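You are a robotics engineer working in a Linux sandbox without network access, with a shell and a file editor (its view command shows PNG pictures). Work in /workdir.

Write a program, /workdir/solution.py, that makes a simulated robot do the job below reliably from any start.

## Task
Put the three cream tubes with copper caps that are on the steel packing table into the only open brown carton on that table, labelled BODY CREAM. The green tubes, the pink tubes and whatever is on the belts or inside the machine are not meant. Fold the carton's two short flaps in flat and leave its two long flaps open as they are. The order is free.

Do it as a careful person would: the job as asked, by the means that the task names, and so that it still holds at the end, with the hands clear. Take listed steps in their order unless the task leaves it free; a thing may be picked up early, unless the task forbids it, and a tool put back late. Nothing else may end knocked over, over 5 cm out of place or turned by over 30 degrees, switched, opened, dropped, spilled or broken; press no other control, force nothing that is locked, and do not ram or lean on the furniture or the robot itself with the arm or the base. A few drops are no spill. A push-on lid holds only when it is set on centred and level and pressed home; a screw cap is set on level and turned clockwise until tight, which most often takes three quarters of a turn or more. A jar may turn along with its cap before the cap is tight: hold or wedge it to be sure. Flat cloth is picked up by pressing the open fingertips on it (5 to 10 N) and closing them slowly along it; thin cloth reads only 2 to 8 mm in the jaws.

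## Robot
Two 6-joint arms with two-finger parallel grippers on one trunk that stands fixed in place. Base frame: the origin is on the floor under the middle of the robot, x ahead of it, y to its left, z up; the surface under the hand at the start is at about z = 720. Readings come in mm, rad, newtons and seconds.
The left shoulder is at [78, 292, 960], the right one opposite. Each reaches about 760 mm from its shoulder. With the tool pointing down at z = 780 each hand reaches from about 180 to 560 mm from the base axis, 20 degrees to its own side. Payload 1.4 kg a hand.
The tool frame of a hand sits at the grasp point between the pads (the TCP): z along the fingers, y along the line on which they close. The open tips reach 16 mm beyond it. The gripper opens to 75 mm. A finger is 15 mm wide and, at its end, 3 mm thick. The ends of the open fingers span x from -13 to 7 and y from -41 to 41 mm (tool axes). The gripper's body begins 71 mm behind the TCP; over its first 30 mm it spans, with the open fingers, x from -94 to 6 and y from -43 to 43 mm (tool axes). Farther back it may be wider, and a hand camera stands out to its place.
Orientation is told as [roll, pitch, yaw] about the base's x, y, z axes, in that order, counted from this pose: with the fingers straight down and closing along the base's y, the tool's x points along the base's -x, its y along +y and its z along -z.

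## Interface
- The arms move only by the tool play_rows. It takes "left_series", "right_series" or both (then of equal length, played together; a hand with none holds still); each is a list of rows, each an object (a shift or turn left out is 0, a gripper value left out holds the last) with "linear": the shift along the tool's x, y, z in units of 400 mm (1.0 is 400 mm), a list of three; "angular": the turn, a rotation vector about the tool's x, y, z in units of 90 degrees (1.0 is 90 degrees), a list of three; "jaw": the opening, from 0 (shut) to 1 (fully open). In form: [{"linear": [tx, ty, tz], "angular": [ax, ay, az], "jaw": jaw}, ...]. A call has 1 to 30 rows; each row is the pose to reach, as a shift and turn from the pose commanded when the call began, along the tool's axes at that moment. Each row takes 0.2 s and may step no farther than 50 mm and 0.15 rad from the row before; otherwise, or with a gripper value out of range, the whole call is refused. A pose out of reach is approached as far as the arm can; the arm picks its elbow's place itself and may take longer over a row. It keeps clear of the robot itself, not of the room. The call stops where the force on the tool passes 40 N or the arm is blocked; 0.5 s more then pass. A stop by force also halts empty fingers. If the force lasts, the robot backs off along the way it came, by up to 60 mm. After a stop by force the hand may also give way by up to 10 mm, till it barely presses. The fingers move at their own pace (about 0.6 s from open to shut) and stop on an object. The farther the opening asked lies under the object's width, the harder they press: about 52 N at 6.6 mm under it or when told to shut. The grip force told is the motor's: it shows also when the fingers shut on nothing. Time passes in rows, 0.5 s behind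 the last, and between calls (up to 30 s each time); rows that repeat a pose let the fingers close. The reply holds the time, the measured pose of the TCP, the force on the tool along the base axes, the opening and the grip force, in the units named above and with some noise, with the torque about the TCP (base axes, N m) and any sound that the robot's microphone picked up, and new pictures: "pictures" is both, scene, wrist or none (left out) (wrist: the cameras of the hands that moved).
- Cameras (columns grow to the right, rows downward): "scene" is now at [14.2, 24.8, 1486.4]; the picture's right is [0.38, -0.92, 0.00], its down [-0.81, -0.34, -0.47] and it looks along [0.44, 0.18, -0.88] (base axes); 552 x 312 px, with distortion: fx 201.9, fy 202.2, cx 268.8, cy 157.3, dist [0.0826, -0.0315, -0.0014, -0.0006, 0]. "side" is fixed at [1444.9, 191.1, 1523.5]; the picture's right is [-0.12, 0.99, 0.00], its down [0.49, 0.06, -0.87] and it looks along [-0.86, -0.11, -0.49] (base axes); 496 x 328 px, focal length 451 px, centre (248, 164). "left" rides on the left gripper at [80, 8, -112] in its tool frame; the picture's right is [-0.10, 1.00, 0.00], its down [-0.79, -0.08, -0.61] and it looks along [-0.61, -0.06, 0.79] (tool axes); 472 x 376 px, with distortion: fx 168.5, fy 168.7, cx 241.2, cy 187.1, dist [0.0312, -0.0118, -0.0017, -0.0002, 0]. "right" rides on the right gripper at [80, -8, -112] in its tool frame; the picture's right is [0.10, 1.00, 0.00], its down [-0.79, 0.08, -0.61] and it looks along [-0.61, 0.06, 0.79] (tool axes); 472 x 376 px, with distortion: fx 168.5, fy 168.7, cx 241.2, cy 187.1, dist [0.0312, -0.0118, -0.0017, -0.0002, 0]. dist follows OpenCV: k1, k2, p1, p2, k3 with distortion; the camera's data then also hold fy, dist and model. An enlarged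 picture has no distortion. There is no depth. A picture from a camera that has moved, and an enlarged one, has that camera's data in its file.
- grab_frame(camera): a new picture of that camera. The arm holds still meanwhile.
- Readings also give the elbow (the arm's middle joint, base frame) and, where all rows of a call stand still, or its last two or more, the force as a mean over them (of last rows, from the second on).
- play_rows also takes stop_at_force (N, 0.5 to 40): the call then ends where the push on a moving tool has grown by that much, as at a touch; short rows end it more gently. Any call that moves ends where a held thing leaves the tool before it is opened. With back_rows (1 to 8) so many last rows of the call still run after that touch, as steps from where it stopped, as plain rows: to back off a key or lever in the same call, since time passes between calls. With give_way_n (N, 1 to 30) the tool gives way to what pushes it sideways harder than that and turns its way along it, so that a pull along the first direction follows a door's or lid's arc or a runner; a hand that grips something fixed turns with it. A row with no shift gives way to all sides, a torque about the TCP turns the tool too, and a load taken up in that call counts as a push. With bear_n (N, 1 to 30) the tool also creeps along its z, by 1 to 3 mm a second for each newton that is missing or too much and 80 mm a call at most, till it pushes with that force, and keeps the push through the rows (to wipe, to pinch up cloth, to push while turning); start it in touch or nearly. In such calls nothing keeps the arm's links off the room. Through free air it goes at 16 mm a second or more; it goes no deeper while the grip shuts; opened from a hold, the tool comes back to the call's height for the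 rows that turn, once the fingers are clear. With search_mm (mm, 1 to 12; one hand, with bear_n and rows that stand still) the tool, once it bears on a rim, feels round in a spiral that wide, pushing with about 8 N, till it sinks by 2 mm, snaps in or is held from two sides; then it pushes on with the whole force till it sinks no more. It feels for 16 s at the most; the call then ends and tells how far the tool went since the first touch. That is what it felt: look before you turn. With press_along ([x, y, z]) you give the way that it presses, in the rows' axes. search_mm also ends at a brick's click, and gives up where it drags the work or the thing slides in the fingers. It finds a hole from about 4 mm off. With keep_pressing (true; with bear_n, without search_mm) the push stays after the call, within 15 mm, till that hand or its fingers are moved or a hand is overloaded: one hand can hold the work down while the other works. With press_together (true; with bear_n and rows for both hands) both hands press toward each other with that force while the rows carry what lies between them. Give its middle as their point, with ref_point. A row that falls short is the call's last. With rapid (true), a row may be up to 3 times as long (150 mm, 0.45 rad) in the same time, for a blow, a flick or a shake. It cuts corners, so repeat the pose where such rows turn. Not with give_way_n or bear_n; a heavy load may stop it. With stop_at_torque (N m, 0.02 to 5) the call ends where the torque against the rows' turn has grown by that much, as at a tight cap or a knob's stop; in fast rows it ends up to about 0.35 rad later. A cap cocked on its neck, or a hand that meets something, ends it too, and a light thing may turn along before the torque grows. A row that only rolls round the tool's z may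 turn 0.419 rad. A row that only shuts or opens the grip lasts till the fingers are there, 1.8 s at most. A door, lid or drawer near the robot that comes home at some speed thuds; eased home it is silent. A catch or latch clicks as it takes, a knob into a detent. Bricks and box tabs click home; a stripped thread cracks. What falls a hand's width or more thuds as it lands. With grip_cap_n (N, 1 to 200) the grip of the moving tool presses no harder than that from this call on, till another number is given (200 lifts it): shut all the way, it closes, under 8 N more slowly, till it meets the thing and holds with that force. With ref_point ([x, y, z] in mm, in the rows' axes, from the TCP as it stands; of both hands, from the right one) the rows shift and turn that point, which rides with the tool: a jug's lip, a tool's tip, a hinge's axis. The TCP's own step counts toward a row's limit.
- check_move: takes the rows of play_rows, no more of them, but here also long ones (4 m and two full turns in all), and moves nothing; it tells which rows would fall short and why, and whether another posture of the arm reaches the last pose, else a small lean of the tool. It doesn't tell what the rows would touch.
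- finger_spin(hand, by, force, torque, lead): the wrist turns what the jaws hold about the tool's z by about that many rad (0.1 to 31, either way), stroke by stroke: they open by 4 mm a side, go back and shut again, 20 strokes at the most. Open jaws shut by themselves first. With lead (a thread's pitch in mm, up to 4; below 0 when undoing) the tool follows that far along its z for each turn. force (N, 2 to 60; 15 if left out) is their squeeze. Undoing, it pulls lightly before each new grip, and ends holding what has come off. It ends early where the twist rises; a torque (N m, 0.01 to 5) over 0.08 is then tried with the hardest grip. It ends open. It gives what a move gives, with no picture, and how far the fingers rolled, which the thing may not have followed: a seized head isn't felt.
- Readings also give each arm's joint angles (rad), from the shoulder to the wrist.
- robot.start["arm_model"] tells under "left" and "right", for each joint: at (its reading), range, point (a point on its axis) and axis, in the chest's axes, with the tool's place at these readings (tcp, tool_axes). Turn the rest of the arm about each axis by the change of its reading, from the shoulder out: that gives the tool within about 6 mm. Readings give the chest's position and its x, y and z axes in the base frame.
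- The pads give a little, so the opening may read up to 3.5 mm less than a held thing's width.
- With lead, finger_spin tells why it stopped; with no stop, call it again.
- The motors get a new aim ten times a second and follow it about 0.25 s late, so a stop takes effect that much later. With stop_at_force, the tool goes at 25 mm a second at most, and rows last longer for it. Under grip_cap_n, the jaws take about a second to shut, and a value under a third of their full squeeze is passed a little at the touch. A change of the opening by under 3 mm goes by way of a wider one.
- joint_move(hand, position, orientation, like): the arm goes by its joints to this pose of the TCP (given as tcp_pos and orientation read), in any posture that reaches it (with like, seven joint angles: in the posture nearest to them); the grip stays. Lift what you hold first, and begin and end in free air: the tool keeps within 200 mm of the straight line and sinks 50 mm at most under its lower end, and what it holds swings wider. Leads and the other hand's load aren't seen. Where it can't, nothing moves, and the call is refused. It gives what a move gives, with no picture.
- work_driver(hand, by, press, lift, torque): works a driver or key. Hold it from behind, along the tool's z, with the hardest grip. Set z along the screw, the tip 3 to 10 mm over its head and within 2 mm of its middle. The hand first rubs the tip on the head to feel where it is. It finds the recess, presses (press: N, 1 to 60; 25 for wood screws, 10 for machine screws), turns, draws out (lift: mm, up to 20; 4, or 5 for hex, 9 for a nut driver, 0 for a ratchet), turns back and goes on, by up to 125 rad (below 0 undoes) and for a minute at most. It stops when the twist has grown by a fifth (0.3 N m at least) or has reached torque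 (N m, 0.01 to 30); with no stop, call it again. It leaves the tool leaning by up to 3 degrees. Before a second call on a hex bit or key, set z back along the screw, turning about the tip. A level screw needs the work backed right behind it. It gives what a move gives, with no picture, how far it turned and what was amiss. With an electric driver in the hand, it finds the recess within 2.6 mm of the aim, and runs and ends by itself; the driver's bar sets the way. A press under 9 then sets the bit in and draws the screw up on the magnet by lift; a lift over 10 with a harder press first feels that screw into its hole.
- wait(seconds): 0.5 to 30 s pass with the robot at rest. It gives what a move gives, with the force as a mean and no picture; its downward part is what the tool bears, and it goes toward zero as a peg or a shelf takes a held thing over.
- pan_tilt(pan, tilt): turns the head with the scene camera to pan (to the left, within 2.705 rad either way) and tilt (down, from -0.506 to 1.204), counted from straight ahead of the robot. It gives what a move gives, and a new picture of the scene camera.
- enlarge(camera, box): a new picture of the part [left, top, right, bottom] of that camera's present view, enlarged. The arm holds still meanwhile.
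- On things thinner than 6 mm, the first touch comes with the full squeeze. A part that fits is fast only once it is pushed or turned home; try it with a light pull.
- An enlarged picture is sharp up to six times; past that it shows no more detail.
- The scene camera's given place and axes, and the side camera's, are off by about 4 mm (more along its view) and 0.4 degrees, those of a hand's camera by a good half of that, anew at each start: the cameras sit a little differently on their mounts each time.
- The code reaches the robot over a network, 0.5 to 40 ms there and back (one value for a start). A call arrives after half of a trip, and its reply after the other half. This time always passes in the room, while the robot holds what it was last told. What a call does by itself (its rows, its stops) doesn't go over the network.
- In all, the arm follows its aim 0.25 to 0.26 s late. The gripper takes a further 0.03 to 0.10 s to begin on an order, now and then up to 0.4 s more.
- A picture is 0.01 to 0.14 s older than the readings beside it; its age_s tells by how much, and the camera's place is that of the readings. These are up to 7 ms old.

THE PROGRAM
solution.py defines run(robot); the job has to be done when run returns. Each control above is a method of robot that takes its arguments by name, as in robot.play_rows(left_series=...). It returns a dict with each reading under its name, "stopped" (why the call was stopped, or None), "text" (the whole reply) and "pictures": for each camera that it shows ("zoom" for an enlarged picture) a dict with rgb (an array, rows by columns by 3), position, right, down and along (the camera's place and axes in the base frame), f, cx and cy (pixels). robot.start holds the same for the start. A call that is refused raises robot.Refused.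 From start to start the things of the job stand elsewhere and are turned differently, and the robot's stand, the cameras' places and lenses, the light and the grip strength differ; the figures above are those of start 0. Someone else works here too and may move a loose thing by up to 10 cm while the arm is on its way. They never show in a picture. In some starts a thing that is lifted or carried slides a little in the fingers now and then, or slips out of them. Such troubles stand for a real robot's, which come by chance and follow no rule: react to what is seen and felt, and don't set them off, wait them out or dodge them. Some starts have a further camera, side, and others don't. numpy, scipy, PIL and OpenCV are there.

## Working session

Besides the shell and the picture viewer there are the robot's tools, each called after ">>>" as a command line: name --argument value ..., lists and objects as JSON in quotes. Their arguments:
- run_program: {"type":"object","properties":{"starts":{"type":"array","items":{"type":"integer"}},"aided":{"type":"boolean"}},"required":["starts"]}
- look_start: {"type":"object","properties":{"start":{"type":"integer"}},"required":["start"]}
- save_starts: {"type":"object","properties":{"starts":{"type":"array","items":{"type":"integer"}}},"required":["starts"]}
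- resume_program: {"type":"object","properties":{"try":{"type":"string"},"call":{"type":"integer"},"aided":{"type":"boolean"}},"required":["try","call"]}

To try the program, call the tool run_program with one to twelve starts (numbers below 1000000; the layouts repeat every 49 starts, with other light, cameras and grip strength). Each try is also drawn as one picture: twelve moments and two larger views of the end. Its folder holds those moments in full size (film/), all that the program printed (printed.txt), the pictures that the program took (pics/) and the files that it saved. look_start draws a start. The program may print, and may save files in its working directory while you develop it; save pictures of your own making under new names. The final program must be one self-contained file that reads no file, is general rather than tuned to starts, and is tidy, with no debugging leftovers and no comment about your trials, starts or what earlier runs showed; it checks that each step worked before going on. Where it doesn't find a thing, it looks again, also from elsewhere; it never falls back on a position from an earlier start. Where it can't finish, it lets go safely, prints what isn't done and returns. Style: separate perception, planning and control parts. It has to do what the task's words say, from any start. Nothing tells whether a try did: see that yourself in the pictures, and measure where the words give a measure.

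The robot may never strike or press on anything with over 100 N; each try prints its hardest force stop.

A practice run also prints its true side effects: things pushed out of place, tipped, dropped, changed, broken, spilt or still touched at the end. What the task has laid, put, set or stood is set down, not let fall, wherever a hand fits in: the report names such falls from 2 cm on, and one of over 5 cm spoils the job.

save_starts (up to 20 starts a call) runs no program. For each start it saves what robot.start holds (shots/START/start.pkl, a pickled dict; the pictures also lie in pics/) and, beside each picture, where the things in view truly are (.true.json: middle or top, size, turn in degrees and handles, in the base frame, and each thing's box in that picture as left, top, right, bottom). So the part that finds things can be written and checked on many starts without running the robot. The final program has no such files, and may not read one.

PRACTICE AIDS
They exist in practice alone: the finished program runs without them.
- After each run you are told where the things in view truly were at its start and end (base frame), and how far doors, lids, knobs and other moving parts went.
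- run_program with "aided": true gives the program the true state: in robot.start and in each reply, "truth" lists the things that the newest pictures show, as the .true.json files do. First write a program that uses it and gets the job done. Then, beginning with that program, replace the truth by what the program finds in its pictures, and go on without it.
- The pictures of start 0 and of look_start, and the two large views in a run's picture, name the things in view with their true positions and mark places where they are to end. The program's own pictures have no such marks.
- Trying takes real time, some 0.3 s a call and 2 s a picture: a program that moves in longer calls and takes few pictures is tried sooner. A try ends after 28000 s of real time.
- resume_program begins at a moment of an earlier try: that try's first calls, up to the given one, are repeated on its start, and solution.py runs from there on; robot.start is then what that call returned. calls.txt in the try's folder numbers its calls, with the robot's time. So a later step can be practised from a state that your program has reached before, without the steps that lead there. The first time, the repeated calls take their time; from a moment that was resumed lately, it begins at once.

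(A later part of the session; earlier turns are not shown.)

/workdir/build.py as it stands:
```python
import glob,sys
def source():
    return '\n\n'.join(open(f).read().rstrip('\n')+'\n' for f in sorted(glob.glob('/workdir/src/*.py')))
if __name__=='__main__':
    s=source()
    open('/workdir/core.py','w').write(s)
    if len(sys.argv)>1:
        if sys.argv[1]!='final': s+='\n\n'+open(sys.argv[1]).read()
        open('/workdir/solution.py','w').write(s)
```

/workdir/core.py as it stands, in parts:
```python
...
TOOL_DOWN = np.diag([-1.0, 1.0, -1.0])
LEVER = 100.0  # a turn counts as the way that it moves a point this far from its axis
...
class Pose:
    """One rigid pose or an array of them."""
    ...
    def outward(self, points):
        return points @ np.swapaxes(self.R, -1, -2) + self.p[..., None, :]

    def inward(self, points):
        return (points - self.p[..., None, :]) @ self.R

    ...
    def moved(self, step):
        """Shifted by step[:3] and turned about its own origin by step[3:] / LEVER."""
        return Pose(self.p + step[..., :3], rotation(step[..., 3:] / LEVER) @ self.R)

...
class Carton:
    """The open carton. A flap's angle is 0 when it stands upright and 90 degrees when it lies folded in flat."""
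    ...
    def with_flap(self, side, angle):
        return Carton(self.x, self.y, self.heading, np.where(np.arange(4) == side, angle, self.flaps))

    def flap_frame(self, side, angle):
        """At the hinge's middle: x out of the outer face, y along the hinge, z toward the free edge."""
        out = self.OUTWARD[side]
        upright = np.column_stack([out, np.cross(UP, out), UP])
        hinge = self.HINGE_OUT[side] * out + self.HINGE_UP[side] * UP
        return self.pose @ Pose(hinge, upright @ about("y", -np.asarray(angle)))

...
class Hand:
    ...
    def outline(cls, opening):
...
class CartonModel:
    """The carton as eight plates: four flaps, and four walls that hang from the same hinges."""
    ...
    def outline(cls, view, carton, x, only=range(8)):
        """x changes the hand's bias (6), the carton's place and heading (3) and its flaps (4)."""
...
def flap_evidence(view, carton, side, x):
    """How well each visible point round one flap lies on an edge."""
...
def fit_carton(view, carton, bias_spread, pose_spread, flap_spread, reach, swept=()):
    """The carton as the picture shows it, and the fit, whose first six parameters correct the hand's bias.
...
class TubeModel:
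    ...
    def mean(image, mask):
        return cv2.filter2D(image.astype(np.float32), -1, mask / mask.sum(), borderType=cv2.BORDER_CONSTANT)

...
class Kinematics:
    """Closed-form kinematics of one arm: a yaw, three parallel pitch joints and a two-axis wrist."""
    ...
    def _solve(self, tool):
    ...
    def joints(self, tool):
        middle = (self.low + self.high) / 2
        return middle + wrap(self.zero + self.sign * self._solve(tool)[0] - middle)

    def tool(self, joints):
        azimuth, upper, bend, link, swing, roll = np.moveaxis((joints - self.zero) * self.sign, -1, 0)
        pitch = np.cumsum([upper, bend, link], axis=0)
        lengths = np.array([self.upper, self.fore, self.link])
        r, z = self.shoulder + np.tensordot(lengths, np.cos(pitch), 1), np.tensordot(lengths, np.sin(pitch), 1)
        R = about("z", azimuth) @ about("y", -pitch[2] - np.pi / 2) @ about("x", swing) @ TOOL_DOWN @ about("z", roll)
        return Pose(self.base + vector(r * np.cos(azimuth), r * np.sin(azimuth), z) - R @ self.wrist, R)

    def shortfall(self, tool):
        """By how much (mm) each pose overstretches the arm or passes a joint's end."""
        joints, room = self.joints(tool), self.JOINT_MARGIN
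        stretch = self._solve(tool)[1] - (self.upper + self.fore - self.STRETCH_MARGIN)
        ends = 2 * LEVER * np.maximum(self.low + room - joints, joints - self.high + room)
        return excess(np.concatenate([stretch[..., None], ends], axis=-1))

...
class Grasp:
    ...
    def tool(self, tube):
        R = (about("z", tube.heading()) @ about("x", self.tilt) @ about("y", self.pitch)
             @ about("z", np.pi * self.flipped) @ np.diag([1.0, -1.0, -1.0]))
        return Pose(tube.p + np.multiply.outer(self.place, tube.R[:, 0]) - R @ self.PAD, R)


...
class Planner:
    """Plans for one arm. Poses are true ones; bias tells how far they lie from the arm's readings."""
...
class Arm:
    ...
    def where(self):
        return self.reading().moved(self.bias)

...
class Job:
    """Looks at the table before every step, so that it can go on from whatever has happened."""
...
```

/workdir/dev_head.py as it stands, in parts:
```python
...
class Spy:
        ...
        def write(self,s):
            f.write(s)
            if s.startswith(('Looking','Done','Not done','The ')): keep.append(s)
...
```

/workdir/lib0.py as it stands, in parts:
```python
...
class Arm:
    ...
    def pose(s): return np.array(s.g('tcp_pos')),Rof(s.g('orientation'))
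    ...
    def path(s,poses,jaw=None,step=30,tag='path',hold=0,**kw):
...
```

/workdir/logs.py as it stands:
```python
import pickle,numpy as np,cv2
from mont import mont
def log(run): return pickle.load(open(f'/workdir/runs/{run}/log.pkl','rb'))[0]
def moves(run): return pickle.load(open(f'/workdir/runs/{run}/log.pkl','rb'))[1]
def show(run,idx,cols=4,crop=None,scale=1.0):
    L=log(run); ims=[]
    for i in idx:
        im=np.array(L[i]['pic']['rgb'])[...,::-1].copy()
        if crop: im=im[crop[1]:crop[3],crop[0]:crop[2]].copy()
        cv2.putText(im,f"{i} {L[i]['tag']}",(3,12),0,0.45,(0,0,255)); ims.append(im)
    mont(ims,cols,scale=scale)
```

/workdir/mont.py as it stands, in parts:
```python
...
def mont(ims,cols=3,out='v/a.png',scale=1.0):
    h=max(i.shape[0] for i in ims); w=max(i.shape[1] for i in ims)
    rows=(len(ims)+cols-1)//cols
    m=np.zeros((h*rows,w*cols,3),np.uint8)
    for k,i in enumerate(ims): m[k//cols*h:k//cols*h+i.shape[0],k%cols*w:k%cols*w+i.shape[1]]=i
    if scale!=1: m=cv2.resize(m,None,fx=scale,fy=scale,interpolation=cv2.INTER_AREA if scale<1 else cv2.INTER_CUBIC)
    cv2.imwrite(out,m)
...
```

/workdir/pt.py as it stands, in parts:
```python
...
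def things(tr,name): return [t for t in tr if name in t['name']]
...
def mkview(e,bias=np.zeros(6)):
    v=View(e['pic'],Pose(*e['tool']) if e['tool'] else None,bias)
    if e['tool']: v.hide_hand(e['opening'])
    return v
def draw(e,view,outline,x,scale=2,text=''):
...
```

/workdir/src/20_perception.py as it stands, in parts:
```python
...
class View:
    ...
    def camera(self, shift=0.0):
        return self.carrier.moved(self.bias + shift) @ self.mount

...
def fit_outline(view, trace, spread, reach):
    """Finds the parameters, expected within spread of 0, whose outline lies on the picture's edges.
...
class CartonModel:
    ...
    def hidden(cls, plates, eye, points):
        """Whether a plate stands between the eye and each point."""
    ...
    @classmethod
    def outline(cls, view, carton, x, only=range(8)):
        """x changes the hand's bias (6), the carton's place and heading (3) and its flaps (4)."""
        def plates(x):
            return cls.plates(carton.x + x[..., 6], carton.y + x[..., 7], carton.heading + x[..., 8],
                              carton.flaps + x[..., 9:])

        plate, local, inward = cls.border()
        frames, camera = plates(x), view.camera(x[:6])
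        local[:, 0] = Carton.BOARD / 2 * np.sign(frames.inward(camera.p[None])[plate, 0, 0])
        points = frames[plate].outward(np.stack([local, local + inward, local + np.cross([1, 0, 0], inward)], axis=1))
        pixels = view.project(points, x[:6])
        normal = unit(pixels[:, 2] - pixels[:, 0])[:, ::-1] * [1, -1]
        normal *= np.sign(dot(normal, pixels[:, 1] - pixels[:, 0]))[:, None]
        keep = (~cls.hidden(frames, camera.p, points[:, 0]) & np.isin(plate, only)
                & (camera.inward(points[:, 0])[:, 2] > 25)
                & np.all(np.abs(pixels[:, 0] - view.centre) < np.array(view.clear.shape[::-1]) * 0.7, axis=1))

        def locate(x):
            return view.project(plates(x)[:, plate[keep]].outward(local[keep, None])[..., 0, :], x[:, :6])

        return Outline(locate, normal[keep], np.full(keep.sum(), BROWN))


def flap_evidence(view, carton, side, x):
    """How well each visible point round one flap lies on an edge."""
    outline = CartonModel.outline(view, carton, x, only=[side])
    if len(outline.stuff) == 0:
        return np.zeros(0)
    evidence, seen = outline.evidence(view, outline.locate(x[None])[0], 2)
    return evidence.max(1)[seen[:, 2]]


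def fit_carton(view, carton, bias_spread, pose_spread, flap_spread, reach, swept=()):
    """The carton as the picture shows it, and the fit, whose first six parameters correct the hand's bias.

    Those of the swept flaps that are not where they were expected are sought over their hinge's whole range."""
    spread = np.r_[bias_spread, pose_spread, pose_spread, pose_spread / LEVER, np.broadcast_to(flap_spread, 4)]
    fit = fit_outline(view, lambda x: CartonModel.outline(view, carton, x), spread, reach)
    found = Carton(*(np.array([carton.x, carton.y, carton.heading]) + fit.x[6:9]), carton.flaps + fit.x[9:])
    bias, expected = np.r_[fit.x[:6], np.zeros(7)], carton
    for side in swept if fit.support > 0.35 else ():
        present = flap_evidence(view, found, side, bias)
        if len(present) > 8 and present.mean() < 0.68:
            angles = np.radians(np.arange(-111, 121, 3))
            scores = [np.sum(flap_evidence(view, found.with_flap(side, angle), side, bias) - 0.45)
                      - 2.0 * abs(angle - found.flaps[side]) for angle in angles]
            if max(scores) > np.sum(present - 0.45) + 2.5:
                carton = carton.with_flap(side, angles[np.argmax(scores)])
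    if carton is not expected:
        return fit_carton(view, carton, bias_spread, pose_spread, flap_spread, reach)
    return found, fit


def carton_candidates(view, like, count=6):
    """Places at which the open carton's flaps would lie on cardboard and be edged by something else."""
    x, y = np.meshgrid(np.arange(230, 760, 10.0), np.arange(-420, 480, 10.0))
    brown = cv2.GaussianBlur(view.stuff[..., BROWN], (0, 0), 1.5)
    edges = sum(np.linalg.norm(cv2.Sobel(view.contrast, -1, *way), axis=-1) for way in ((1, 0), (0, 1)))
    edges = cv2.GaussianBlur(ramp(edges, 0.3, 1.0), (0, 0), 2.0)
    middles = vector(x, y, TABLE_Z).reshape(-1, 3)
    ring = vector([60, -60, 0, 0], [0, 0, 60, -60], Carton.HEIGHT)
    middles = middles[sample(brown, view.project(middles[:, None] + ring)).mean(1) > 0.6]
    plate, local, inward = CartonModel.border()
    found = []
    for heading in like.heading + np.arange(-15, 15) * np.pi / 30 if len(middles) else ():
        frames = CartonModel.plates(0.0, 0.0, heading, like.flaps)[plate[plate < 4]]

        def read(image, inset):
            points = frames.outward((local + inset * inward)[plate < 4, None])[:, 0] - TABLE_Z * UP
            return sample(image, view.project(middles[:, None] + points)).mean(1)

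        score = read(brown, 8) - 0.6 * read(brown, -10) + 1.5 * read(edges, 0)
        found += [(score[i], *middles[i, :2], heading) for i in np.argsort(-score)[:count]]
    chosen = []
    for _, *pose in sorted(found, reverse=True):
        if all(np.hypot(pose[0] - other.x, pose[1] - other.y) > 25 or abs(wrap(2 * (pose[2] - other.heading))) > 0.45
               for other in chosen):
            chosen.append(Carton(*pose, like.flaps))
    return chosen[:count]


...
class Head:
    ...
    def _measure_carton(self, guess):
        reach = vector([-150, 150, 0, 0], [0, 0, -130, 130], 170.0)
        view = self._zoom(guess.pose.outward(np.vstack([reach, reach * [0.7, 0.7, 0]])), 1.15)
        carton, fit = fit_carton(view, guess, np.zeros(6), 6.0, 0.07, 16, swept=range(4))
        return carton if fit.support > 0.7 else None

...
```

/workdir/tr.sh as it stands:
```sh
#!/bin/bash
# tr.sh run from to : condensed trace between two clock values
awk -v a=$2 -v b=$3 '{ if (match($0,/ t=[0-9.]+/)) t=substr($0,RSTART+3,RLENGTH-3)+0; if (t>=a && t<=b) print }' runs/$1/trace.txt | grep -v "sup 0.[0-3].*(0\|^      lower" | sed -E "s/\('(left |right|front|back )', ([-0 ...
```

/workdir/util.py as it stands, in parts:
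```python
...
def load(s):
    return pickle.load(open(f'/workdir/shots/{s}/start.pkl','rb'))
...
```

```bash
cd /workdir && ./tr.sh 018_start65 400 520 175 | grep -v "^ #.* tube" | sed -E 's/\[\[.*//' | head -120
```

```text
 swing right t=400.4 p=[514.4 -94.7 811.8] lag=[ 0.4 1.4 -4.8] o=0.1 
 TRUE [left -91.3, right92.9, back -34.9, front-34.9] 
 #58 carton [524.7 80. ] -92.3 flaps [-90.7 93.6 -36.3 -32.3] +-[1.3 0.9] bias [-9.5 -9.5 7.4 3.1 -1.7 -2.2] sup 0.82/103 
 swing right t=404.0 p=[513.6 -60.6 871.3] lag=[2.7 0.6 9.9] o=0.1 
 TRUE [left -40.6, right92.8, back -34.9, front-34.9] 
 #59 carton [524.7 80. ] -92.3 flaps [-41. 93.7 -36.5 -32.8] +-[1. 1.] bias [-9.8 -9.4 7.7 2.6 -1.4 -2.3] sup 0.88/106 
 swing right t=406.6 p=[517.8 -16.8 900.7] lag=[ 0.7 2.9 -4.9] o=0.1 
 TRUE [left 15.1, right92.8, front-34.9, back -34.9] 
 #60 carton [524.7 80. ] -92.3 flaps [ 14.2 93.3 -36.6 -32.3] +-[0.9 1.2] bias [-7.7 -7.8 8.4 3.1 -1.2 -2.6] sup 0.86/110 
 swing right t=409.1 p=[520.4 27.8 870.6] lag=[ 0.5 0.4 -6.1] o=0.1 
 TRUE [left 71, right92.7, front-34.9, back -34.9] 
 #61 carton [524.7 80. ] -92.3 flaps [ 71. 93.3 -36.7 -33.7] +-[1.8 1.3] bias [-6.7 -6.8 7. 3.3 -1.1 -2.7] sup 0.88/92 
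 swing right t=410.5 p=[524. 32.2 859.6] lag=[-1.7 0.6 -7.6] o=0.1 
 TRUE [left 79.4, right92.7, front-34.9, back -34.9] 
 #62 carton [524.7 80. ] -92.3 flaps [ 79.9 93.3 -36.9 -33.4] +-[2.2 1.3] bias [-5.3 -5.9 8.7 4. -1.7 -2.8] sup 0.89/93 
 swing right t=412.1 p=[521.1 32.6 845. ] lag=[2.9 2.7 0.8] o=0.1 ['heard: thud']
 TRUE [left 103.1, right92.7, front-34.9, back -34.9] 
 #63 carton [524.7 80. ] -92.3 flaps [ 84.6 93.3 -37. -33.4] +-[2.3 1.2] bias [-5. -5.5 9.5 3.9 -1.8 -2.8] sup 0.88/89 
 swing right t=413.2 p=[524.3 34.7 851.2] lag=[0. 0. 0.] o=0.1 ["right hand out of reach, approached as far as the arm can: row 1 (row 1: the arm can't take that pose from thi
 TRUE [left 103.1, right92.7, front-34.9, back -34.9] 
 #64 carton [524.7 80. ] -92.3 flaps [ 84.1 93.1 -36.8 -32.5] +-[2.4 1.2] bias [-7.4 -6.7 7.3 2.4 -0.2 -2.9] sup 0.87/88 (1.1s)
 swing right t=415.5 p=[519.3 32.4 840.4] lag=[2.7 1.9 4. ] o=0.1 
 TRUE [left 109.7, right92.7, back -34.9, front-34.9] 
 #65 carton [524.7 80. ] -92.3 flaps [ 82.8 93.1 -36.8 -32.6] +-[2. 1.2] bias [-7.1 -6.6 7.2 2.3 -0.1 -3. ] sup 0.84/85 (1.2s)
 swing right t=417.6 p=[522. 33.7 846.6] lag=[0. 0. 0.] o=0.1 ["right hand out of reach, approached as far as the arm can: row 1 (row 1: the arm can't take that pose from this
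 TRUE [left 109.7, right92.7, front-34.9, back -34.9] 
 #66 carton [524.7 80. ] -92.3 flaps [ 82.7 93.2 -36.7 -33. ] +-[2.1 1.2] bias [-5.3 -5.5 7.4 2.5 -0.9 -2.9] sup 0.88/88 
 withdraw right t=419.2 p=[514.7 29.1 863.6] lag=[0. 0. 0.] o=0.1 ["right hand out of reach, approached as far as the arm can: row 3 (row 3: the arm can't take that pose from 
Looking again: the right arm could not reach a pose
 travel right t=426.1 p=[ 197.1 -526.9 1019.8] lag=[-2.4 1.4 7.6] o=0.1 
 TRUE [left 109.7, right92.7] 
 #68 carton [524.7 79.7] -92.2 flaps [110.1 92.8 -36.7 -35.1] +-[1.5 2. ]  sup 0.79/142 
 #68 carton [524.7 79.7] -92.2 flaps [110.1 92.8 -36.7 -35.1] +-[1.5 2. ]  sup 0.79/142 (2.3s)
SURVEY carton [524.7 79.7] -92.2 flaps [110.1 92.8 -36.7 -35.1] loose [] filled 3 (6.0s)
SWINGPLAN side 0 to 90 left cost 713 
SWINGPLAN side 0 to 90 left cost 713 
 swing left t=433.9 p=[ 200.4 520.6 1019.6] lag=[-0.4 -0.6 0.4] o=0.0 
 travel left t=440.2 p=[492.2 80.2 842.4] lag=[-2.5 -2.8 -5.7] o=0.0 
 TRUE [left 109.7, right92.7, back -34.9, front-34.9] 
 #69 carton [524.7 79.7] -92.2 flaps [110.4 92.7 -36.7 -35.2] +-[7.6 1.5] bias [-4.5 1.1 -3.4 0.3 -1.2 4.3] sup 0.89/77 
 swing left t=442.0 p=[494.5 73.2 802.5] lag=[-2.4 -2.2 -5.5] o=0.0 
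 TRUE [left 109.7, right92.7, back -34.9, front-34.9] 
 #70 carton [524.7 79.7] -92.2 flaps [111.2 92.8 -36.8 -35.1] +-[7.2 1.3] bias [-4.5 1.6 -3.1 1. -1.2 4.6] sup 0.82/55 
 swing left t=443.7 p=[490.3 62.4 806. ] lag=[-0.8 -1.5 5.3] o=0.0 
 TRUE [left 110.5, right92.7, back -34.9, front-34.9] 
 #71 carton [524.7 79.7] -92.2 flaps [ 95.4 93.1 -36.7 -35.4] +-[1.9 1.5] bias [-4.9 1.5 -3. 1.1 -0.4 4.4] sup 0.79/34 
 swing left t=444.8 p=[488. 62.5 810.8] lag=[ 0.4 -1.4 6.7] o=0.0 
 TRUE [left 110.5, right92.7, back -34.9, front-34.9] 
 #72 carton [524.7 79.7] -92.2 flaps [ 90. 93.2 -36.8 -35.4] +-[8. 1.2] bias [-4.9 1.9 -2.6 1. -0.4 4.2] sup 0.75/39 
 withdraw left t=446.4 p=[486.5 93.3 831.4] lag=[ 3.3 -2.2 10.8] o=0.0 
 travel left t=451.7 p=[ 195.7 520.9 1014.1] lag=[-0.6 1. 3.3] o=0.0 
 TRUE [left 110.5, right92.7] 
 #74 carton [524.7 79.5] -92.1 flaps [110.8 92.8 -36.6 -35.3] +-[1.5 2. ]  sup 0.78/142 
 #74 carton [524.7 79.5] -92.1 flaps [110.8 92.8 -36.6 -35.3] +-[1.5 2. ]  sup 0.78/142 (2.6s)
SURVEY carton [524.7 79.5] -92.1 flaps [110.8 92.8 -36.6 -35.3] loose [] filled 3 (6.1s)
SWINGPLAN side 0 to 90 left cost 700 
SWINGPLAN side 0 to 90 left cost 700 
 swing left t=460.8 p=[ 200.7 519. 1017.8] lag=[-0.7 1. 2.2] o=0.0 
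 travel left t=466.5 p=[492.9 79.2 843.2] lag=[-2.6 -2.8 -6.7] o=0.0 
 TRUE [left 110.5, right92.7, back -34.9, front-34.9] 
 #75 carton [524.7 79.5] -92.1 flaps [110.7 92.7 -36.6 -35.2] +-[7.8 1.4] bias [-4.6 0.9 -2.9 0.4 -1.1 4.4] sup 0.88/74 
 swing left t=468.4 p=[495.1 72.6 803.6] lag=[-2.4 -1.8 -6.5] o=0.0 
 TRUE [left 110.5, right92.7, back -34.9, front-34.9] 
 #76 carton [524.7 79.5] -92.1 flaps [111.3 93. -36.6 -35.2] +-[7.5 1.4] bias [-3.5 1.2 -3. 1. -0.1 4.9] sup 0.73/53 
 swing left t=470.1 p=[489.7 61.2 802.1] lag=[ 1.9 -1. 8.9] o=0.0 
 TRUE [left 113.8, right92.7, back -34.9, front-34.9] 
 #77 carton [524.7 79.5] -92.1 flaps [ 95.8 92.8 -36.6 -35.5] +-[8. 1.7] bias [-5.7 0.4 -4.2 0.8 -0.2 3.8] sup 0.88/37 
 swing left t=471.1 p=[489.3 59.8 808.9] lag=[-0.1 -0.3 7.6] o=0.0 
 TRUE [left 113.8, right92.7, back -34.9, front-34.9] 
 #78 carton [524.7 79.5] -92.1 flaps [ 90.1 92.8 -36.5 -35.3] +-[8. 1.7] bias [-5.7 -0.4 -4.1 0.9 -0.3 4.1] sup 0.88/51 
 withdraw left t=472.8 p=[488.8 92.3 830.4] lag=[ 3.7 -2.1 10.4] o=0.0 
 travel left t=478.2 p=[ 196.5 520.7 1014.7] lag=[-2.2 -1.1 1.2] o=0.0 
 TRUE [left 113.8, right92.7] 
 #80 carton [524.6 79.4] -92.1 flaps [113.5 92.7 -36.5 -35.2] +-[1.4 2. ]  sup 0.78/142 
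 #80 carton [524.6 79.4] -92.1 flaps [113.5 92.7 -36.5 -35.2] +-[1.4 2. ]  sup 0.78/142 (2.0s)
SURVEY carton [524.6 79.4] -92.1 flaps [113.5 92.7 -36.5 -35.2] loose [] filled 3 (4.6s)
SWINGPLAN side 0 to 90 left cost 737 
SWINGPLAN side 0 to 90 left cost 737 
 swing left t=485.0 p=[ 201.9 520.8 1018.2] lag=[-1.9 -0.8 1.8] o=0.0 
 travel left t=491.2 p=[490.7 73.8 841.7] lag=[-1.2 0.2 -6.5] o=0.0 
 TRUE [left 113.8, right92.7, back -34.9, front-34.9] 
 #81 carton [524.6 79.4] -92.1 flaps [112.5 92.6 -36.5 -35.2] +-[7.1 1.4] bias [-4.4 1.5 -3.4 0.2 -1.3 4.3] sup 0.87/77 
 swing left t=493.1 p=[493.6 71.7 802.6] lag=[-1.8 -1.8 -6.5] o=0.0 
 TRUE [left 113.8, right92.7, back -34.9, front-34.9] 
 #82 carton [524.6 79.4] -92.1 flaps [112.5 92.8 -36.5 -35.2] +-[7.8 1.4] bias [-3.5 1.1 -2.4 0.9 -0.7 4.7] sup 0.74/54 
 swing left t=495.0 p=[489.9 61.2 805.5] lag=[ 1.3 -1.4 5.4] o=0.0 
 TRUE [left 116.4, right92.7, back -34.9, front-34.9] 
 #83 carton [524.6 79.4] -92.1 flaps [ 95.4 92.7 -36.4 -35.5] +-[5.5 1.3] bias [-4.7 -0.4 -3.4 0.7 0.6 4.7] sup 0.68/61 
 swing left t=496.9 p=[487. 60.4 809.3] lag=[ 2.9 -2.1 6.8] o=0.0 
 TRUE [left 116.4, right92.7, back -34.9, front-34.9] 
 #84 carton [524.6 79.4] -92.1 flaps [ 81.7 92.7 -36.5 -35.5] +-[2. 1.5] bias [-4.6 -1.3 -4. 1. 1. 4.4] sup 0.64/65 (1.1s)
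 withdraw left t=499.5 p=[487.9 91.8 830.6] lag=[ 4.3 -2.2 9.4] o=0.0 
 travel left t=505.1 p=[ 195.2 519.8 1013.4] lag=[ 0.2 -1.1 2.6] o=0.0 
 TRUE [left 116.4, right92.7] 
 #86 carton [524.6 79.3] -92.1 flaps [116.4 92.6 -36.4 -35.2] +-[1.3 2. ]  sup 0.78/142 
 #86 carton [524.6 79.3] -92.1 flaps [116.4 92.6 -36.4 -35.2] +-[1.3 2. ]  sup 0.78/142 (2.1s)
SURVEY carton [524.6 79.3] -92.1 flaps [116.4 92.6 -36.4 -35.2] loose [] filled 3 (5.2s)
Not done: a short flap stands at 116 instead of 90 degrees
```

```bash
cd /workdir && cat > k3.py <<'E'
from pt import *
import pickle,sys
np.set_printoptions(precision=2,suppress=True,linewidth=200)
st=pickle.load(open('shots/16/start.pkl','rb'))
run,side,t0,t1=sys.argv[1],sys.argv[2],float(sys.argv[3]),float(sys.argv[4])
K=Kinematics(st['arm_model'][side],np.array(st['chest position']))
print(K.low,K.high)
for s,cmds,r in moves(run):
    if s==side and t0<r['clock']<t1:
        c=Pose(*cmds[-1]); tool=Pose(r[side+'_tcp_pos'],Rotation.from_euler('xyz',r[side+'_orientation']).as_matrix()@TOOL_DOWN)
        print(r['clock'],'read',np.array(r[side+'_joint angles'])[[0,1,3,4,5,6]],'cmd',K.joints(c),'short',K.shortfall(c).max().round(1),'span',K._solve(c)[1].round(),'z',tool.R[:,2],len(cmds)-1)
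        for l in r['text'].split('\n'):
            if 'reach' in l: print('    ',l)
E
python3 k3.py 018_start65 right 399 421
```

```text
[-2.58 -1.54  0.03 -1.54  0.03 -2.06] [3.02 2.06 3.05 1.54 3.11 2.06]
400.4 read [0.14 0.92 1.62 0.09 0.78 1.33] cmd [0.14 0.94 1.62 0.07 0.78 1.34] short 0.0 span 398.0 z [ 0.24  0.75 -0.61] 6
404.0 read [0.25 0.79 1.45 0.45 1.   1.36] cmd [0.25 0.77 1.45 0.45 1.   1.36] short 0.0 span 425.0 z [ 0.22  0.62 -0.76] 10
406.6 read [0.38 0.83 1.17 0.73 1.2  1.42] cmd [0.38 0.85 1.14 0.75 1.21 1.42] short 0.0 span 465.0 z [ 0.22  0.47 -0.85] 8
409.1 read [0.49 1.1  0.69 1.05 1.38 1.48] cmd [0.49 1.13 0.66 1.06 1.38 1.49] short 0.0 span 505.0 z [ 0.16  0.31 -0.94] 8
410.5 read [0.5  1.22 0.49 1.17 1.4  1.49] cmd [0.51 1.24 0.48 1.17 1.41 1.49] short 6.2 span 513.0 z [ 0.14  0.27 -0.95] 2
412.1 read [0.51 1.32 0.34 1.26 1.43 1.5 ] cmd [0.51 1.37 0.24 1.31 1.43 1.5 ] short 11.8 span 518.0 z [ 0.12  0.23 -0.97] 2
413.2 read [0.51 1.32 0.32 1.26 1.43 1.5 ] cmd [0.52 1.38 0.24 1.32 1.44 1.5 ] short 14.9 span 521.0 z [ 0.13  0.24 -0.96] 1
     right hand out of reach, approached as far as the arm can: row 1 (row 1: the arm can't take that pose from this posture; short by 4.0 mm and 0.017 rad)
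415.5 read [0.51 1.33 0.33 1.26 1.44 1.5 ] cmd [0.52 1.37 0.24 1.31 1.44 1.5 ] short 12.6 span 519.0 z [ 0.12  0.22 -0.97] 1
417.6 read [0.52 1.33 0.31 1.27 1.44 1.5 ] cmd [0.52 1.38 0.24 1.32 1.45 1.5 ] short 16.8 span 523.0 z [ 0.14  0.23 -0.96] 1
     right hand out of reach, approached as far as the arm can: row 1 (row 1: the arm can't take that pose from this posture; short by 6.0 mm and 0.035 rad)
419.2 read [0.51 1.3  0.3  1.34 1.43 1.5 ] cmd [0.51 1.26 0.24 1.4  1.42 1.49] short 19.3 span 526.0 z [ 0.11  0.22 -0.97] 4
     right hand out of reach, approached as far as the arm can: row 3 (row 3: the arm can't take that pose from this posture; short by 13.0 mm and 0.0 rad)
```

```bash
cd /workdir && cat > f4.py <<'E'
from pt import *
import glob,os,sys
np.set_printoptions(precision=1,suppress=True,linewidth=200)
def trueflaps(e,k):
    out=np.full(4,np.nan)
    for f in things(e['truth'],'carton flap'):
        l=k.pose.inward(np.array([f['pivot']]))[0]
        if np.abs(l[:2]).max()<125: out[np.argmax(Carton.OUTWARD@l)]=f['now']
    return out
if __name__=='__main__':
 for run in sorted(os.path.basename(d) for p in sys.argv[1:] for d in glob.glob(f'runs/{p}')):
    L=log(run); rows=[]
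    for i,e in enumerate(L[:-1]):
        if 'swing' in e['tag'] and e['side'] and L[i+1]['carton']:
            k=Carton(*e['carton']); tf=trueflaps(e,k); tool=Pose(*e['tool'])
            side=int(np.argmin([np.linalg.norm(k.flap_frame(s,1.5).p-tool.p) for s in (0,1)]))
            if not (74<tf[side]<120) or tool.p[2]>885: continue
            v=mkview(e,e['bias']); sp=np.full(4,.03); sp[side]=.14
            f,fit=fit_carton(v,k,Job.NEXT_LOOK,0.3,sp,36)
            tool=tool.moved(e['bias']+fit.x[:6]); fr=k.flap_frame(side,np.pi/2)
            c=fr.inward(tool.outward(Planner.FINGERTIP)); imp=90+np.degrees(np.arctan2(1.3-c[:,0],c[:,2])).max()
            rows.append(f"{tf[side]:.0f}:{np.degrees(f.flaps[side])-tf[side]:+.0f}/{imp-tf[side]:+.0f}")
    print(run,' '.join(rows),flush=True)
E
python3 f4.py '015_*' '018_*'
```

```text
015_start0 75:+2/+1 83:+2/-0 91:+2/-1
015_start12 78:+1/+1 84:+0/+1 91:-0/+0 83:+1/-1 89:+1/-1
015_start26 79:+2/+0 88:-2/+0 93:-3/-0 76:+0/-8 86:-1/-10 92:-3/-10 92:-3/-27 92:-1/-32 92:-1/-29
015_start45 75:+3/+3 84:+2/+1 88:+2/+2
015_start48 81:+1/+4 89:+0/+4 83:+0/+4 90:+1/+4
015_start6 84:+1/-4 89:-0/-4 75:+2/-1 76:+4/-1 85:+3/-1
018_start49 81:+2/-2 88:+1/-2 76:+1/+2 77:+2/+2 84:+1/+1 90:+2/+1
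018_start62 84:+0/-1 90:+0/-2 80:+2/+1 87:+2/+1
018_start65 83:+0/+1 87:+0/+1 93:-1/+0 79:+0/-3 103:-19/-9 103:-19/-13 110:-27/-8 110:-27/-17 110:+1/-13 110:+1/+10 110:-15/+11 110:-20/+8 110:+0/-15 110:+1/+9 114:-18/+12 114:-24/+7 114:-1/-17 114:-1/+6 116:-21/+7 116:-35/+4
018_start75 80:+1/-1 88:+1/-2 83:+1/-6 89:+1/-7
018_start78 79:+3/+2 92:+1/+0 76:+2/+1 85:+0/+0 93:+0/+1
018_start94 77:+2/-1 82:+2/-1 89:+1/-1 85:+0/-1 89:+1/-0
```

```bash
cd /workdir && cat > f5.py <<'E'
from pt import *
import sys
np.set_printoptions(precision=1,suppress=True,linewidth=200)
L=log(sys.argv[1]); e=L[int(sys.argv[2])]; side=int(sys.argv[3]); v=mkview(e); k=Carton(*e['carton']); ims=[]
f,fit=fit_carton(v,k,np.zeros(6),6.,0.07,16); print(np.degrees(k.flaps),np.degrees(f.flaps))
z=np.zeros(13)
for a in range(-48,-10,2):
    E=flap_evidence(v,f.with_flap(side,np.radians(a)),side,z); print(a,len(E),E.mean().round(2),(E-.45).sum().round(1),end=' | ')
for a in map(float,sys.argv[4:]):
    ims.append(draw(e,v,CartonModel.outline(v,f.with_flap(side,np.radians(a)),z,only=[side]),z,text=str(a)))
mont(ims,2)
E
python3 f5.py 018_start65 35 3 -35 -21
```

```text
[-87.1 -36.5 -37.5 -38.4] [-88.7 -36.6 -37.3 -35.4]
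-48 32 0.25 -6.4 | -46 32 0.24 -6.6 | -44 32 0.26 -6.2 | -42 32 0.29 -5.3 | -40 32 0.34 -3.6 | -38 32 0.47 0.5 | -36 32 0.49 1.2 | -34 32 0.56 3.6 | -32 32 0.57 3.7 | -30 32 0.48 0.8 | -28 32 0.45 -0.1 | -26 32 0.44 -0.4 | -24 32 0.55 3.1 | -22 32 0.62 5.4 | -20 32 0.58 4.3 | -18 32 0.55 3.1 | -16 32 0.53 2.5 | -14 32 0.5 1.6 | -12 32 0.45 -0.1 | 
```

View /workdir/v/a.png

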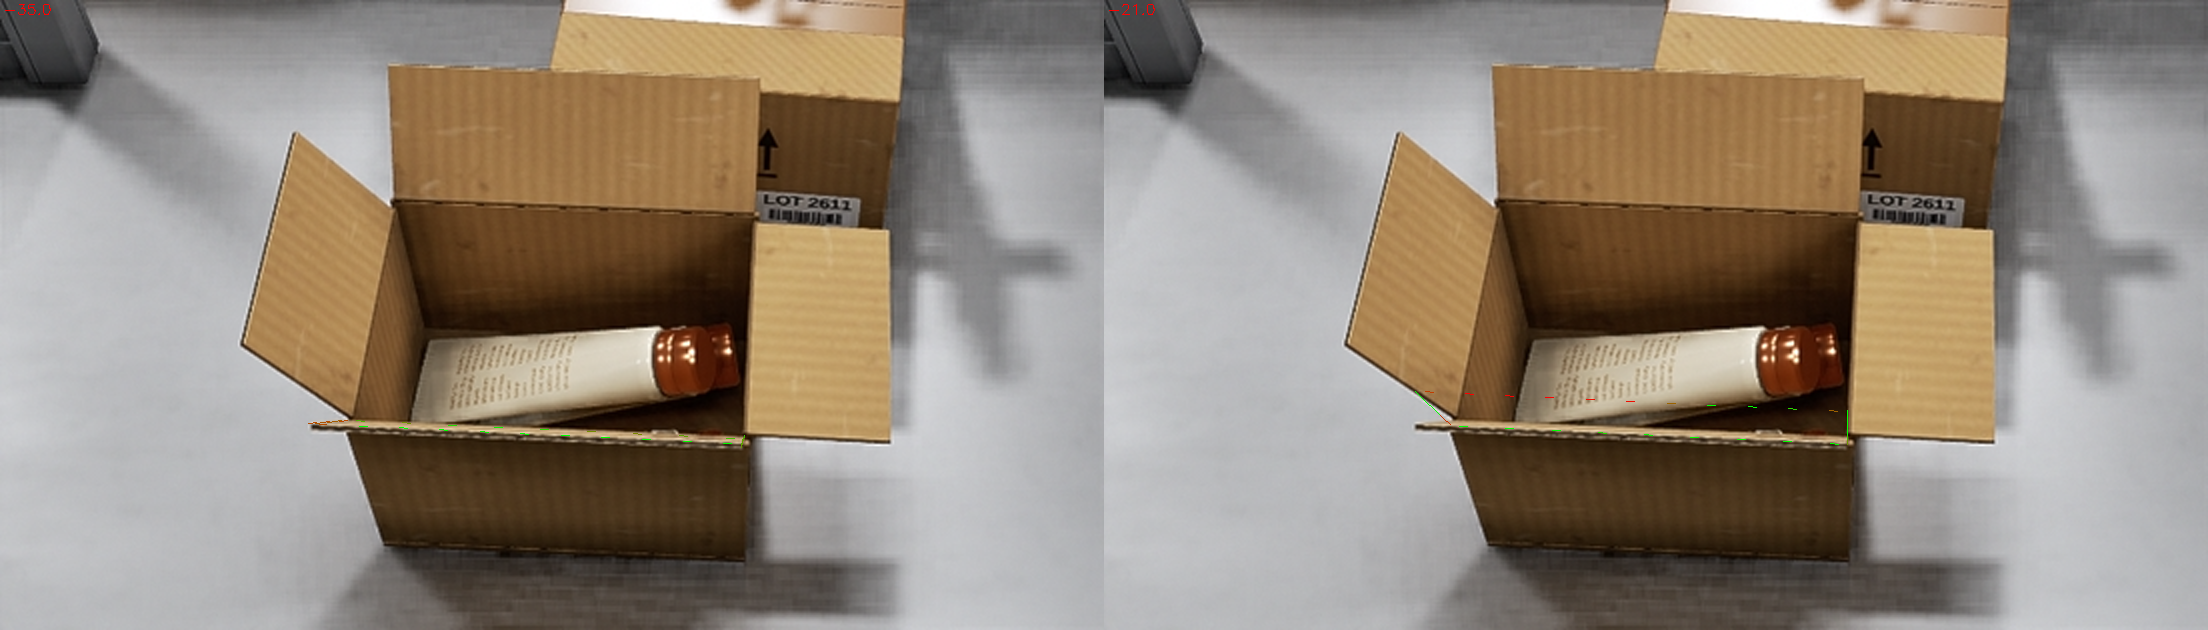

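```bash
cd /workdir && python3 - <<'E'
p='/workdir/src/20_perception.py'; s=open(p).read()
s=s.replace('''    def outline(cls, view, carton, x, only=range(8)):
        """x changes the hand's bias (6), the carton's place and heading (3) and its flaps (4)."""''','''    def outline(cls, view, carton, x, flap=None):
        """All visible edges, or those that move with one flap.

        x changes the hand's bias (6), the carton's place and heading (3) and its flaps (4)."""''')
s=s.replace('''        keep = (~cls.hidden(frames, camera.p, points[:, 0]) & np.isin(plate, only)
''','''        keep = (~cls.hidden(frames, camera.p, points[:, 0]) & (flap is None or (plate == flap) & (local[:, 2] > 0))
''')
s=s.replace('''    """How well each visible point round one flap lies on an edge."""
    outline = CartonModel.outline(view, carton, x, only=[side])''','''    """How well each visible point on the moving edges of one flap lies on an edge in the picture."""
    outline = CartonModel.outline(view, carton, x, side)''')
old=s[s.index("def fit_carton("):s.index("def carton_candidates")]
new='''def seek_flap(view, carton, side, x):
    """The flap's angle, if it is not where it was expected and the picture clearly shows it elsewhere."""
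    present = flap_evidence(view, carton, side, x)
    if len(present) < 6 or present.mean() > 0.66:
        return None
    best, needed = None, np.sum(present - 0.5) + 2.5
    for angle in np.radians(np.arange(-111, 121, 3)):
        evidence = flap_evidence(view, carton.with_flap(side, angle), side, x)
        score = np.sum(evidence - 0.5) - 1.5 * abs(angle - carton.flaps[side])
        if score > needed and np.sum(evidence - 0.62) > 0:
            best, needed = angle, score
    return best


def fit_carton(view, carton, bias_spread, pose_spread, flap_spread, reach, sought=()):
    """The carton as the picture shows it, and the fit, whose first six parameters correct the hand's bias.

    The sought flaps may stand anywhere in their hinge's range."""
    spread = np.r_[bias_spread, pose_spread, pose_spread, pose_spread / LEVER, np.broadcast_to(flap_spread, 4)]
    fit = fit_outline(view, lambda x: CartonModel.outline(view, carton, x), spread, reach)
    found = Carton(*(np.array([carton.x, carton.y, carton.heading]) + fit.x[6:9]), carton.flaps + fit.x[9:])
    expected = carton
    for side in sought if fit.support > 0.35 else ():
        angle = seek_flap(view, found, side, np.r_[fit.x[:6], np.zeros(7)])
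        if angle is not None:
            carton = carton.with_flap(side, angle)
    if carton is not expected:
        return fit_carton(view, carton, bias_spread, pose_spread, flap_spread, reach)
    return found, fit


'''
s=s.replace(old,new).replace("swept=range(4)","sought=range(4)"); open(p,'w').write(s)
E
python3 build.py; cat > f6.py <<'E'
from f4 import *
rng=np.random.default_rng(int(sys.argv[1])); res=[]
for run in sorted(os.path.basename(d) for p in sys.argv[2:] for d in glob.glob(f'runs/{p}')):
    L=log(run); last=np.full(4,-35.)
    for i,e in enumerate(L):
        if not e['carton'] or not ('aim_at_carton' in e['tag'] or '_measure' in e['tag']): continue
        k=Carton(*e['carton']); tf=trueflaps(e,k); last=np.where(np.isnan(tf),last,tf)
        hand=e['side'] is not None
        if hand and (e['hold'] or rng.random()<0.4): continue
        v=mkview(e,e['bias'] if hand else np.zeros(6))
        if hand and 'swing' in e['tag']: sides=[int(np.argmin([np.linalg.norm(k.flap_frame(s,np.radians(last[s])).outward(np.array([[0,0,60.]]))[0]-e['tool'][0]) for s in range(4)]))]
        elif hand: sides=[2,3]
        else: sides=[0,1,2,3]
        for mode in ('same','off'):
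            pr=last+rng.normal(size=4)*2; s0=rng.choice(sides)
            if mode=='off': pr[s0]=np.clip(pr[s0]+rng.choice([-1,1])*rng.uniform(15,60),-100,100)
            kk=Carton(k.x,k.y,k.heading,np.radians(pr))
            if hand: f,fit=fit_carton(v,kk,Job.FIRST_LOOK,0.3,np.where(np.isin(range(4),sides),.14,.03),36,sides)
            else: f,fit=fit_carton(v,kk,np.zeros(6),6.,0.07,16,sides)
            err=np.degrees(f.flaps)-last; bad=np.abs(err[sides]).max()>8; res.append((hand,mode,bad))
            if bad: print(run,i,'hand' if hand else 'head',mode,sides,'true',last,'prior',pr.round(),'found',np.degrees(f.flaps).round(),round(fit.support,2),flush=True)
for h in(0,1):
    for m in('same','off'): r=[b for hh,mm,b in res if hh==h and mm==m]; print(h,m,sum(r),len(r))
E
export OMP_NUM_THREADS=1 OPENBLAS_NUM_THREADS=1; (timeout 560 python3 f6.py 0 018_start49 018_start62 018_start65 > f6a.out &  timeout 560 python3 f6.py 1 018_start75 018_start78 018_start94 > f6b.out; wait); cat f6a.out f6b.out
```

```text
018_start49 3 hand off [1] true [-35. -35. -35. -35.] prior [-34.  19. -33. -36.] found [-34.   6. -33. -36.] 0.78
018_start49 6 hand off [1] true [-35.  -74.8 -35.  -35. ] prior [-37. -55. -35. -37.] found [-37. -60. -35. -37.] 0.76
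018_start49 23 hand off [2, 3] true [-34.9 -83.6 -35.  -35. ] prior [-34. -82. -36. -89.] found [-33. -82. -37. -75.] 0.82
018_start49 36 hand off [1] true [-34.9 -34.2 -34.9 -34.6] prior [-38. -74. -36. -37.] found [-38. -74. -36. -36.] 0.69
018_start49 38 hand off [1] true [-34.9  72.6 -34.9 -34.6] prior [-33. 100. -32. -34.] found [-33.  92. -33. -34.] 0.79
018_start49 46 hand off [0] true [ 76.2  88.1 -34.9 -34.6] prior [100.  85. -33. -33.] found [100.  86. -34. -33.] 0.7
018_start62 60 hand off [2, 3] true [-79.5 -81.1 -34.9 -34.9] prior [-76. -83. -76. -34.] found [-76. -83. -82. -35.] 0.87
018_start62 64 hand off [0] true [-79.5 -81.1 -34.9 -34.9] prior [-100.  -79.  -35.  -38.] found [-98. -79. -35. -38.] 0.52
018_start62 72 head off [0, 1, 2, 3] true [ 89.5 -81.  -34.9 -34.9] prior [ 89. -86. -37. -79.] found [ 90. -86. -36. -73.] 0.85
018_start62 74 hand off [1] true [ 89.5 -81.  -34.9 -34.9] prior [ 90. -22. -36. -33.] found [ 90. -26. -36. -33.] 0.6
018_start62 78 hand off [1] true [ 89.4  80.1 -34.9 -34.9] prior [ 92. 100. -31. -31.] found [ 92.  94. -32. -32.] 0.84
018_start62 79 hand off [1] true [ 89.3  87.2 -34.9 -34.9] prior [ 88.  58. -33. -36.] found [ 89.  71. -33. -36.] 0.81
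018_start62 81 head off [0, 1, 2, 3] true [ 89.3  87.3 -34.9 -34.9] prior [ 89.  91. -33. -69.] found [ 89.  88. -36. -68.] 0.85
018_start65 27 head off [0, 1, 2, 3] true [-91.5 -34.9 -35.  -35. ] prior [-94. -35. -52. -34.] found [-91. -36. -52. -37.] 0.77
018_start65 35 head off [0, 1, 2, 3] true [-91.4 -34.9 -35.  -35. ] prior [-90. -36. -38.  16.] found [-89. -36. -38.  16.] 0.8
018_start65 56 head off [0, 1, 2, 3] true [-91.3  92.9 -34.9 -34.9] prior [-87.  92. -35.  -1.] found [-89.  93. -36.   0.] 0.75
018_start65 60 hand off [0] true [ 15.1  92.8 -34.9 -34.9] prior [-21.  90. -35. -36.] found [ -4.  91. -35. -36.] 0.75
018_start65 64 hand off [0] true [103.1  92.7 -34.9 -34.9] prior [ 88.  90. -36. -37.] found [ 89.  91. -36. -37.] 0.88
018_start65 65 hand off [0] true [109.7  92.7 -34.9 -34.9] prior [ 82.  94. -37. -35.] found [ 82.  94. -36. -35.] 0.85
018_start65 68 head off [0, 1, 2, 3] true [109.7  92.7 -34.9 -34.9] prior [ 70.  93. -34. -34.] found [ -3.  93. -35. -35.] 0.73
018_start65 70 hand off [0] true [109.7  92.7 -34.9 -34.9] prior [100.  93. -35. -33.] found [100.  93. -35. -33.] 0.75
018_start65 71 hand off [0] true [110.5  92.7 -34.9 -34.9] prior [100.  92. -36. -35.] found [ 97.  92. -36. -36.] 0.81
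018_start65 72 hand off [0] true [110.5  92.7 -34.9 -34.9] prior [100.  94. -34. -35.] found [ 97.  94. -34. -36.] 0.73
018_start65 74 head off [0, 1, 2, 3] true [110.5  92.7 -34.9 -34.9] prior [107.  91. -47. -36.] found [110.  92. -47. -35.] 0.78
018_start65 76 hand off [0] true [110.5  92.7 -34.9 -34.9] prior [100.  94. -34. -37.] found [100.  95. -34. -37.] 0.69
018_start65 78 hand off [0] true [113.8  92.7 -34.9 -34.9] prior [100.  91. -37. -35.] found [100.  91. -37. -35.] 0.89
018_start65 82 hand off [0] true [113.8  92.7 -34.9 -34.9] prior [ 68.  92. -36. -38.] found [ 53.  92. -36. -38.] 0.57
018_start65 83 hand off [0] true [116.4  92.7 -34.9 -34.9] prior [100.  88. -36. -33.] found [100.  88. -36. -34.] 0.78
018_start65 84 hand off [0] true [116.4  92.7 -34.9 -34.9] prior [ 84.  91. -39. -36.] found [ 81.  91. -39. -36.] 0.65
0 same 0 25
0 off 7 25
1 same 0 66
1 off 22 66
018_start75 15 hand off [1] true [-81.9 -35.  -35.  -35. ] prior [-82.  -7. -37. -37.] found [-82. -10. -37. -36.] 0.77
018_start75 17 hand off [1] true [-81.8 -81.  -35.  -35. ] prior [ -82. -100.  -33.  -34.] found [-82. -89. -33. -35.] 0.82
018_start75 52 hand off [0] true [  5.8 -80.8 -34.9 -34.9] prior [ 35. -85. -35. -33.] found [ 22. -85. -35. -33.] 0.57
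018_start75 60 hand off [1] true [ 87.7 -31.4 -34.9 -34.9] prior [ 92. -15. -34. -36.] found [ 91. -13. -34. -36.] 0.73
018_start75 61 hand off [1] true [ 87.7  24.9 -34.9 -34.9] prior [ 87.   2. -35. -37.] found [ 88.  -4. -35. -37.] 0.74
018_start75 62 hand off [1] true [ 87.6  73.6 -34.9 -34.9] prior [ 87. 100. -36. -36.] found [ 88.  93. -37. -36.] 0.87
018_start78 30 hand off [2, 3] true [-81.2 -84.7 -35.  -53.6] prior [-81. -88. -32. -72.] found [-82. -88. -35. -67.] 0.86
018_start78 58 hand off [0] true [-27.2  91.7 -34.9 -38.7] prior [  7.  91. -35. -40.] found [  2.  91. -35. -40.] 0.77
018_start94 17 head off [0, 1, 2, 3] true [-35.  -96.2 -35.  -35. ] prior [-89. -98. -33. -33.] found [-58. -95. -35. -36.] 0.86
018_start94 33 head off [0, 1, 2, 3] true [-34.9 -96.1 -35.  -35. ] prior [-66. -97. -38. -38.] found [-64. -96. -36. -36.] 0.85
018_start94 43 hand off [1] true [ 88.6 -95.9 -34.9 -34.9] prior [ 90. -48. -34. -37.] found [ 90. -47. -34. -37.] 0.72
018_start94 45 hand off [1] true [ 88.6 -56.7 -34.9 -34.9] prior [  85. -100.  -36.  -36.] found [ 85. -97. -36. -36.] 0.72
0 same 0 21
0 off 2 21
1 same 0 44
1 off 10 44
```

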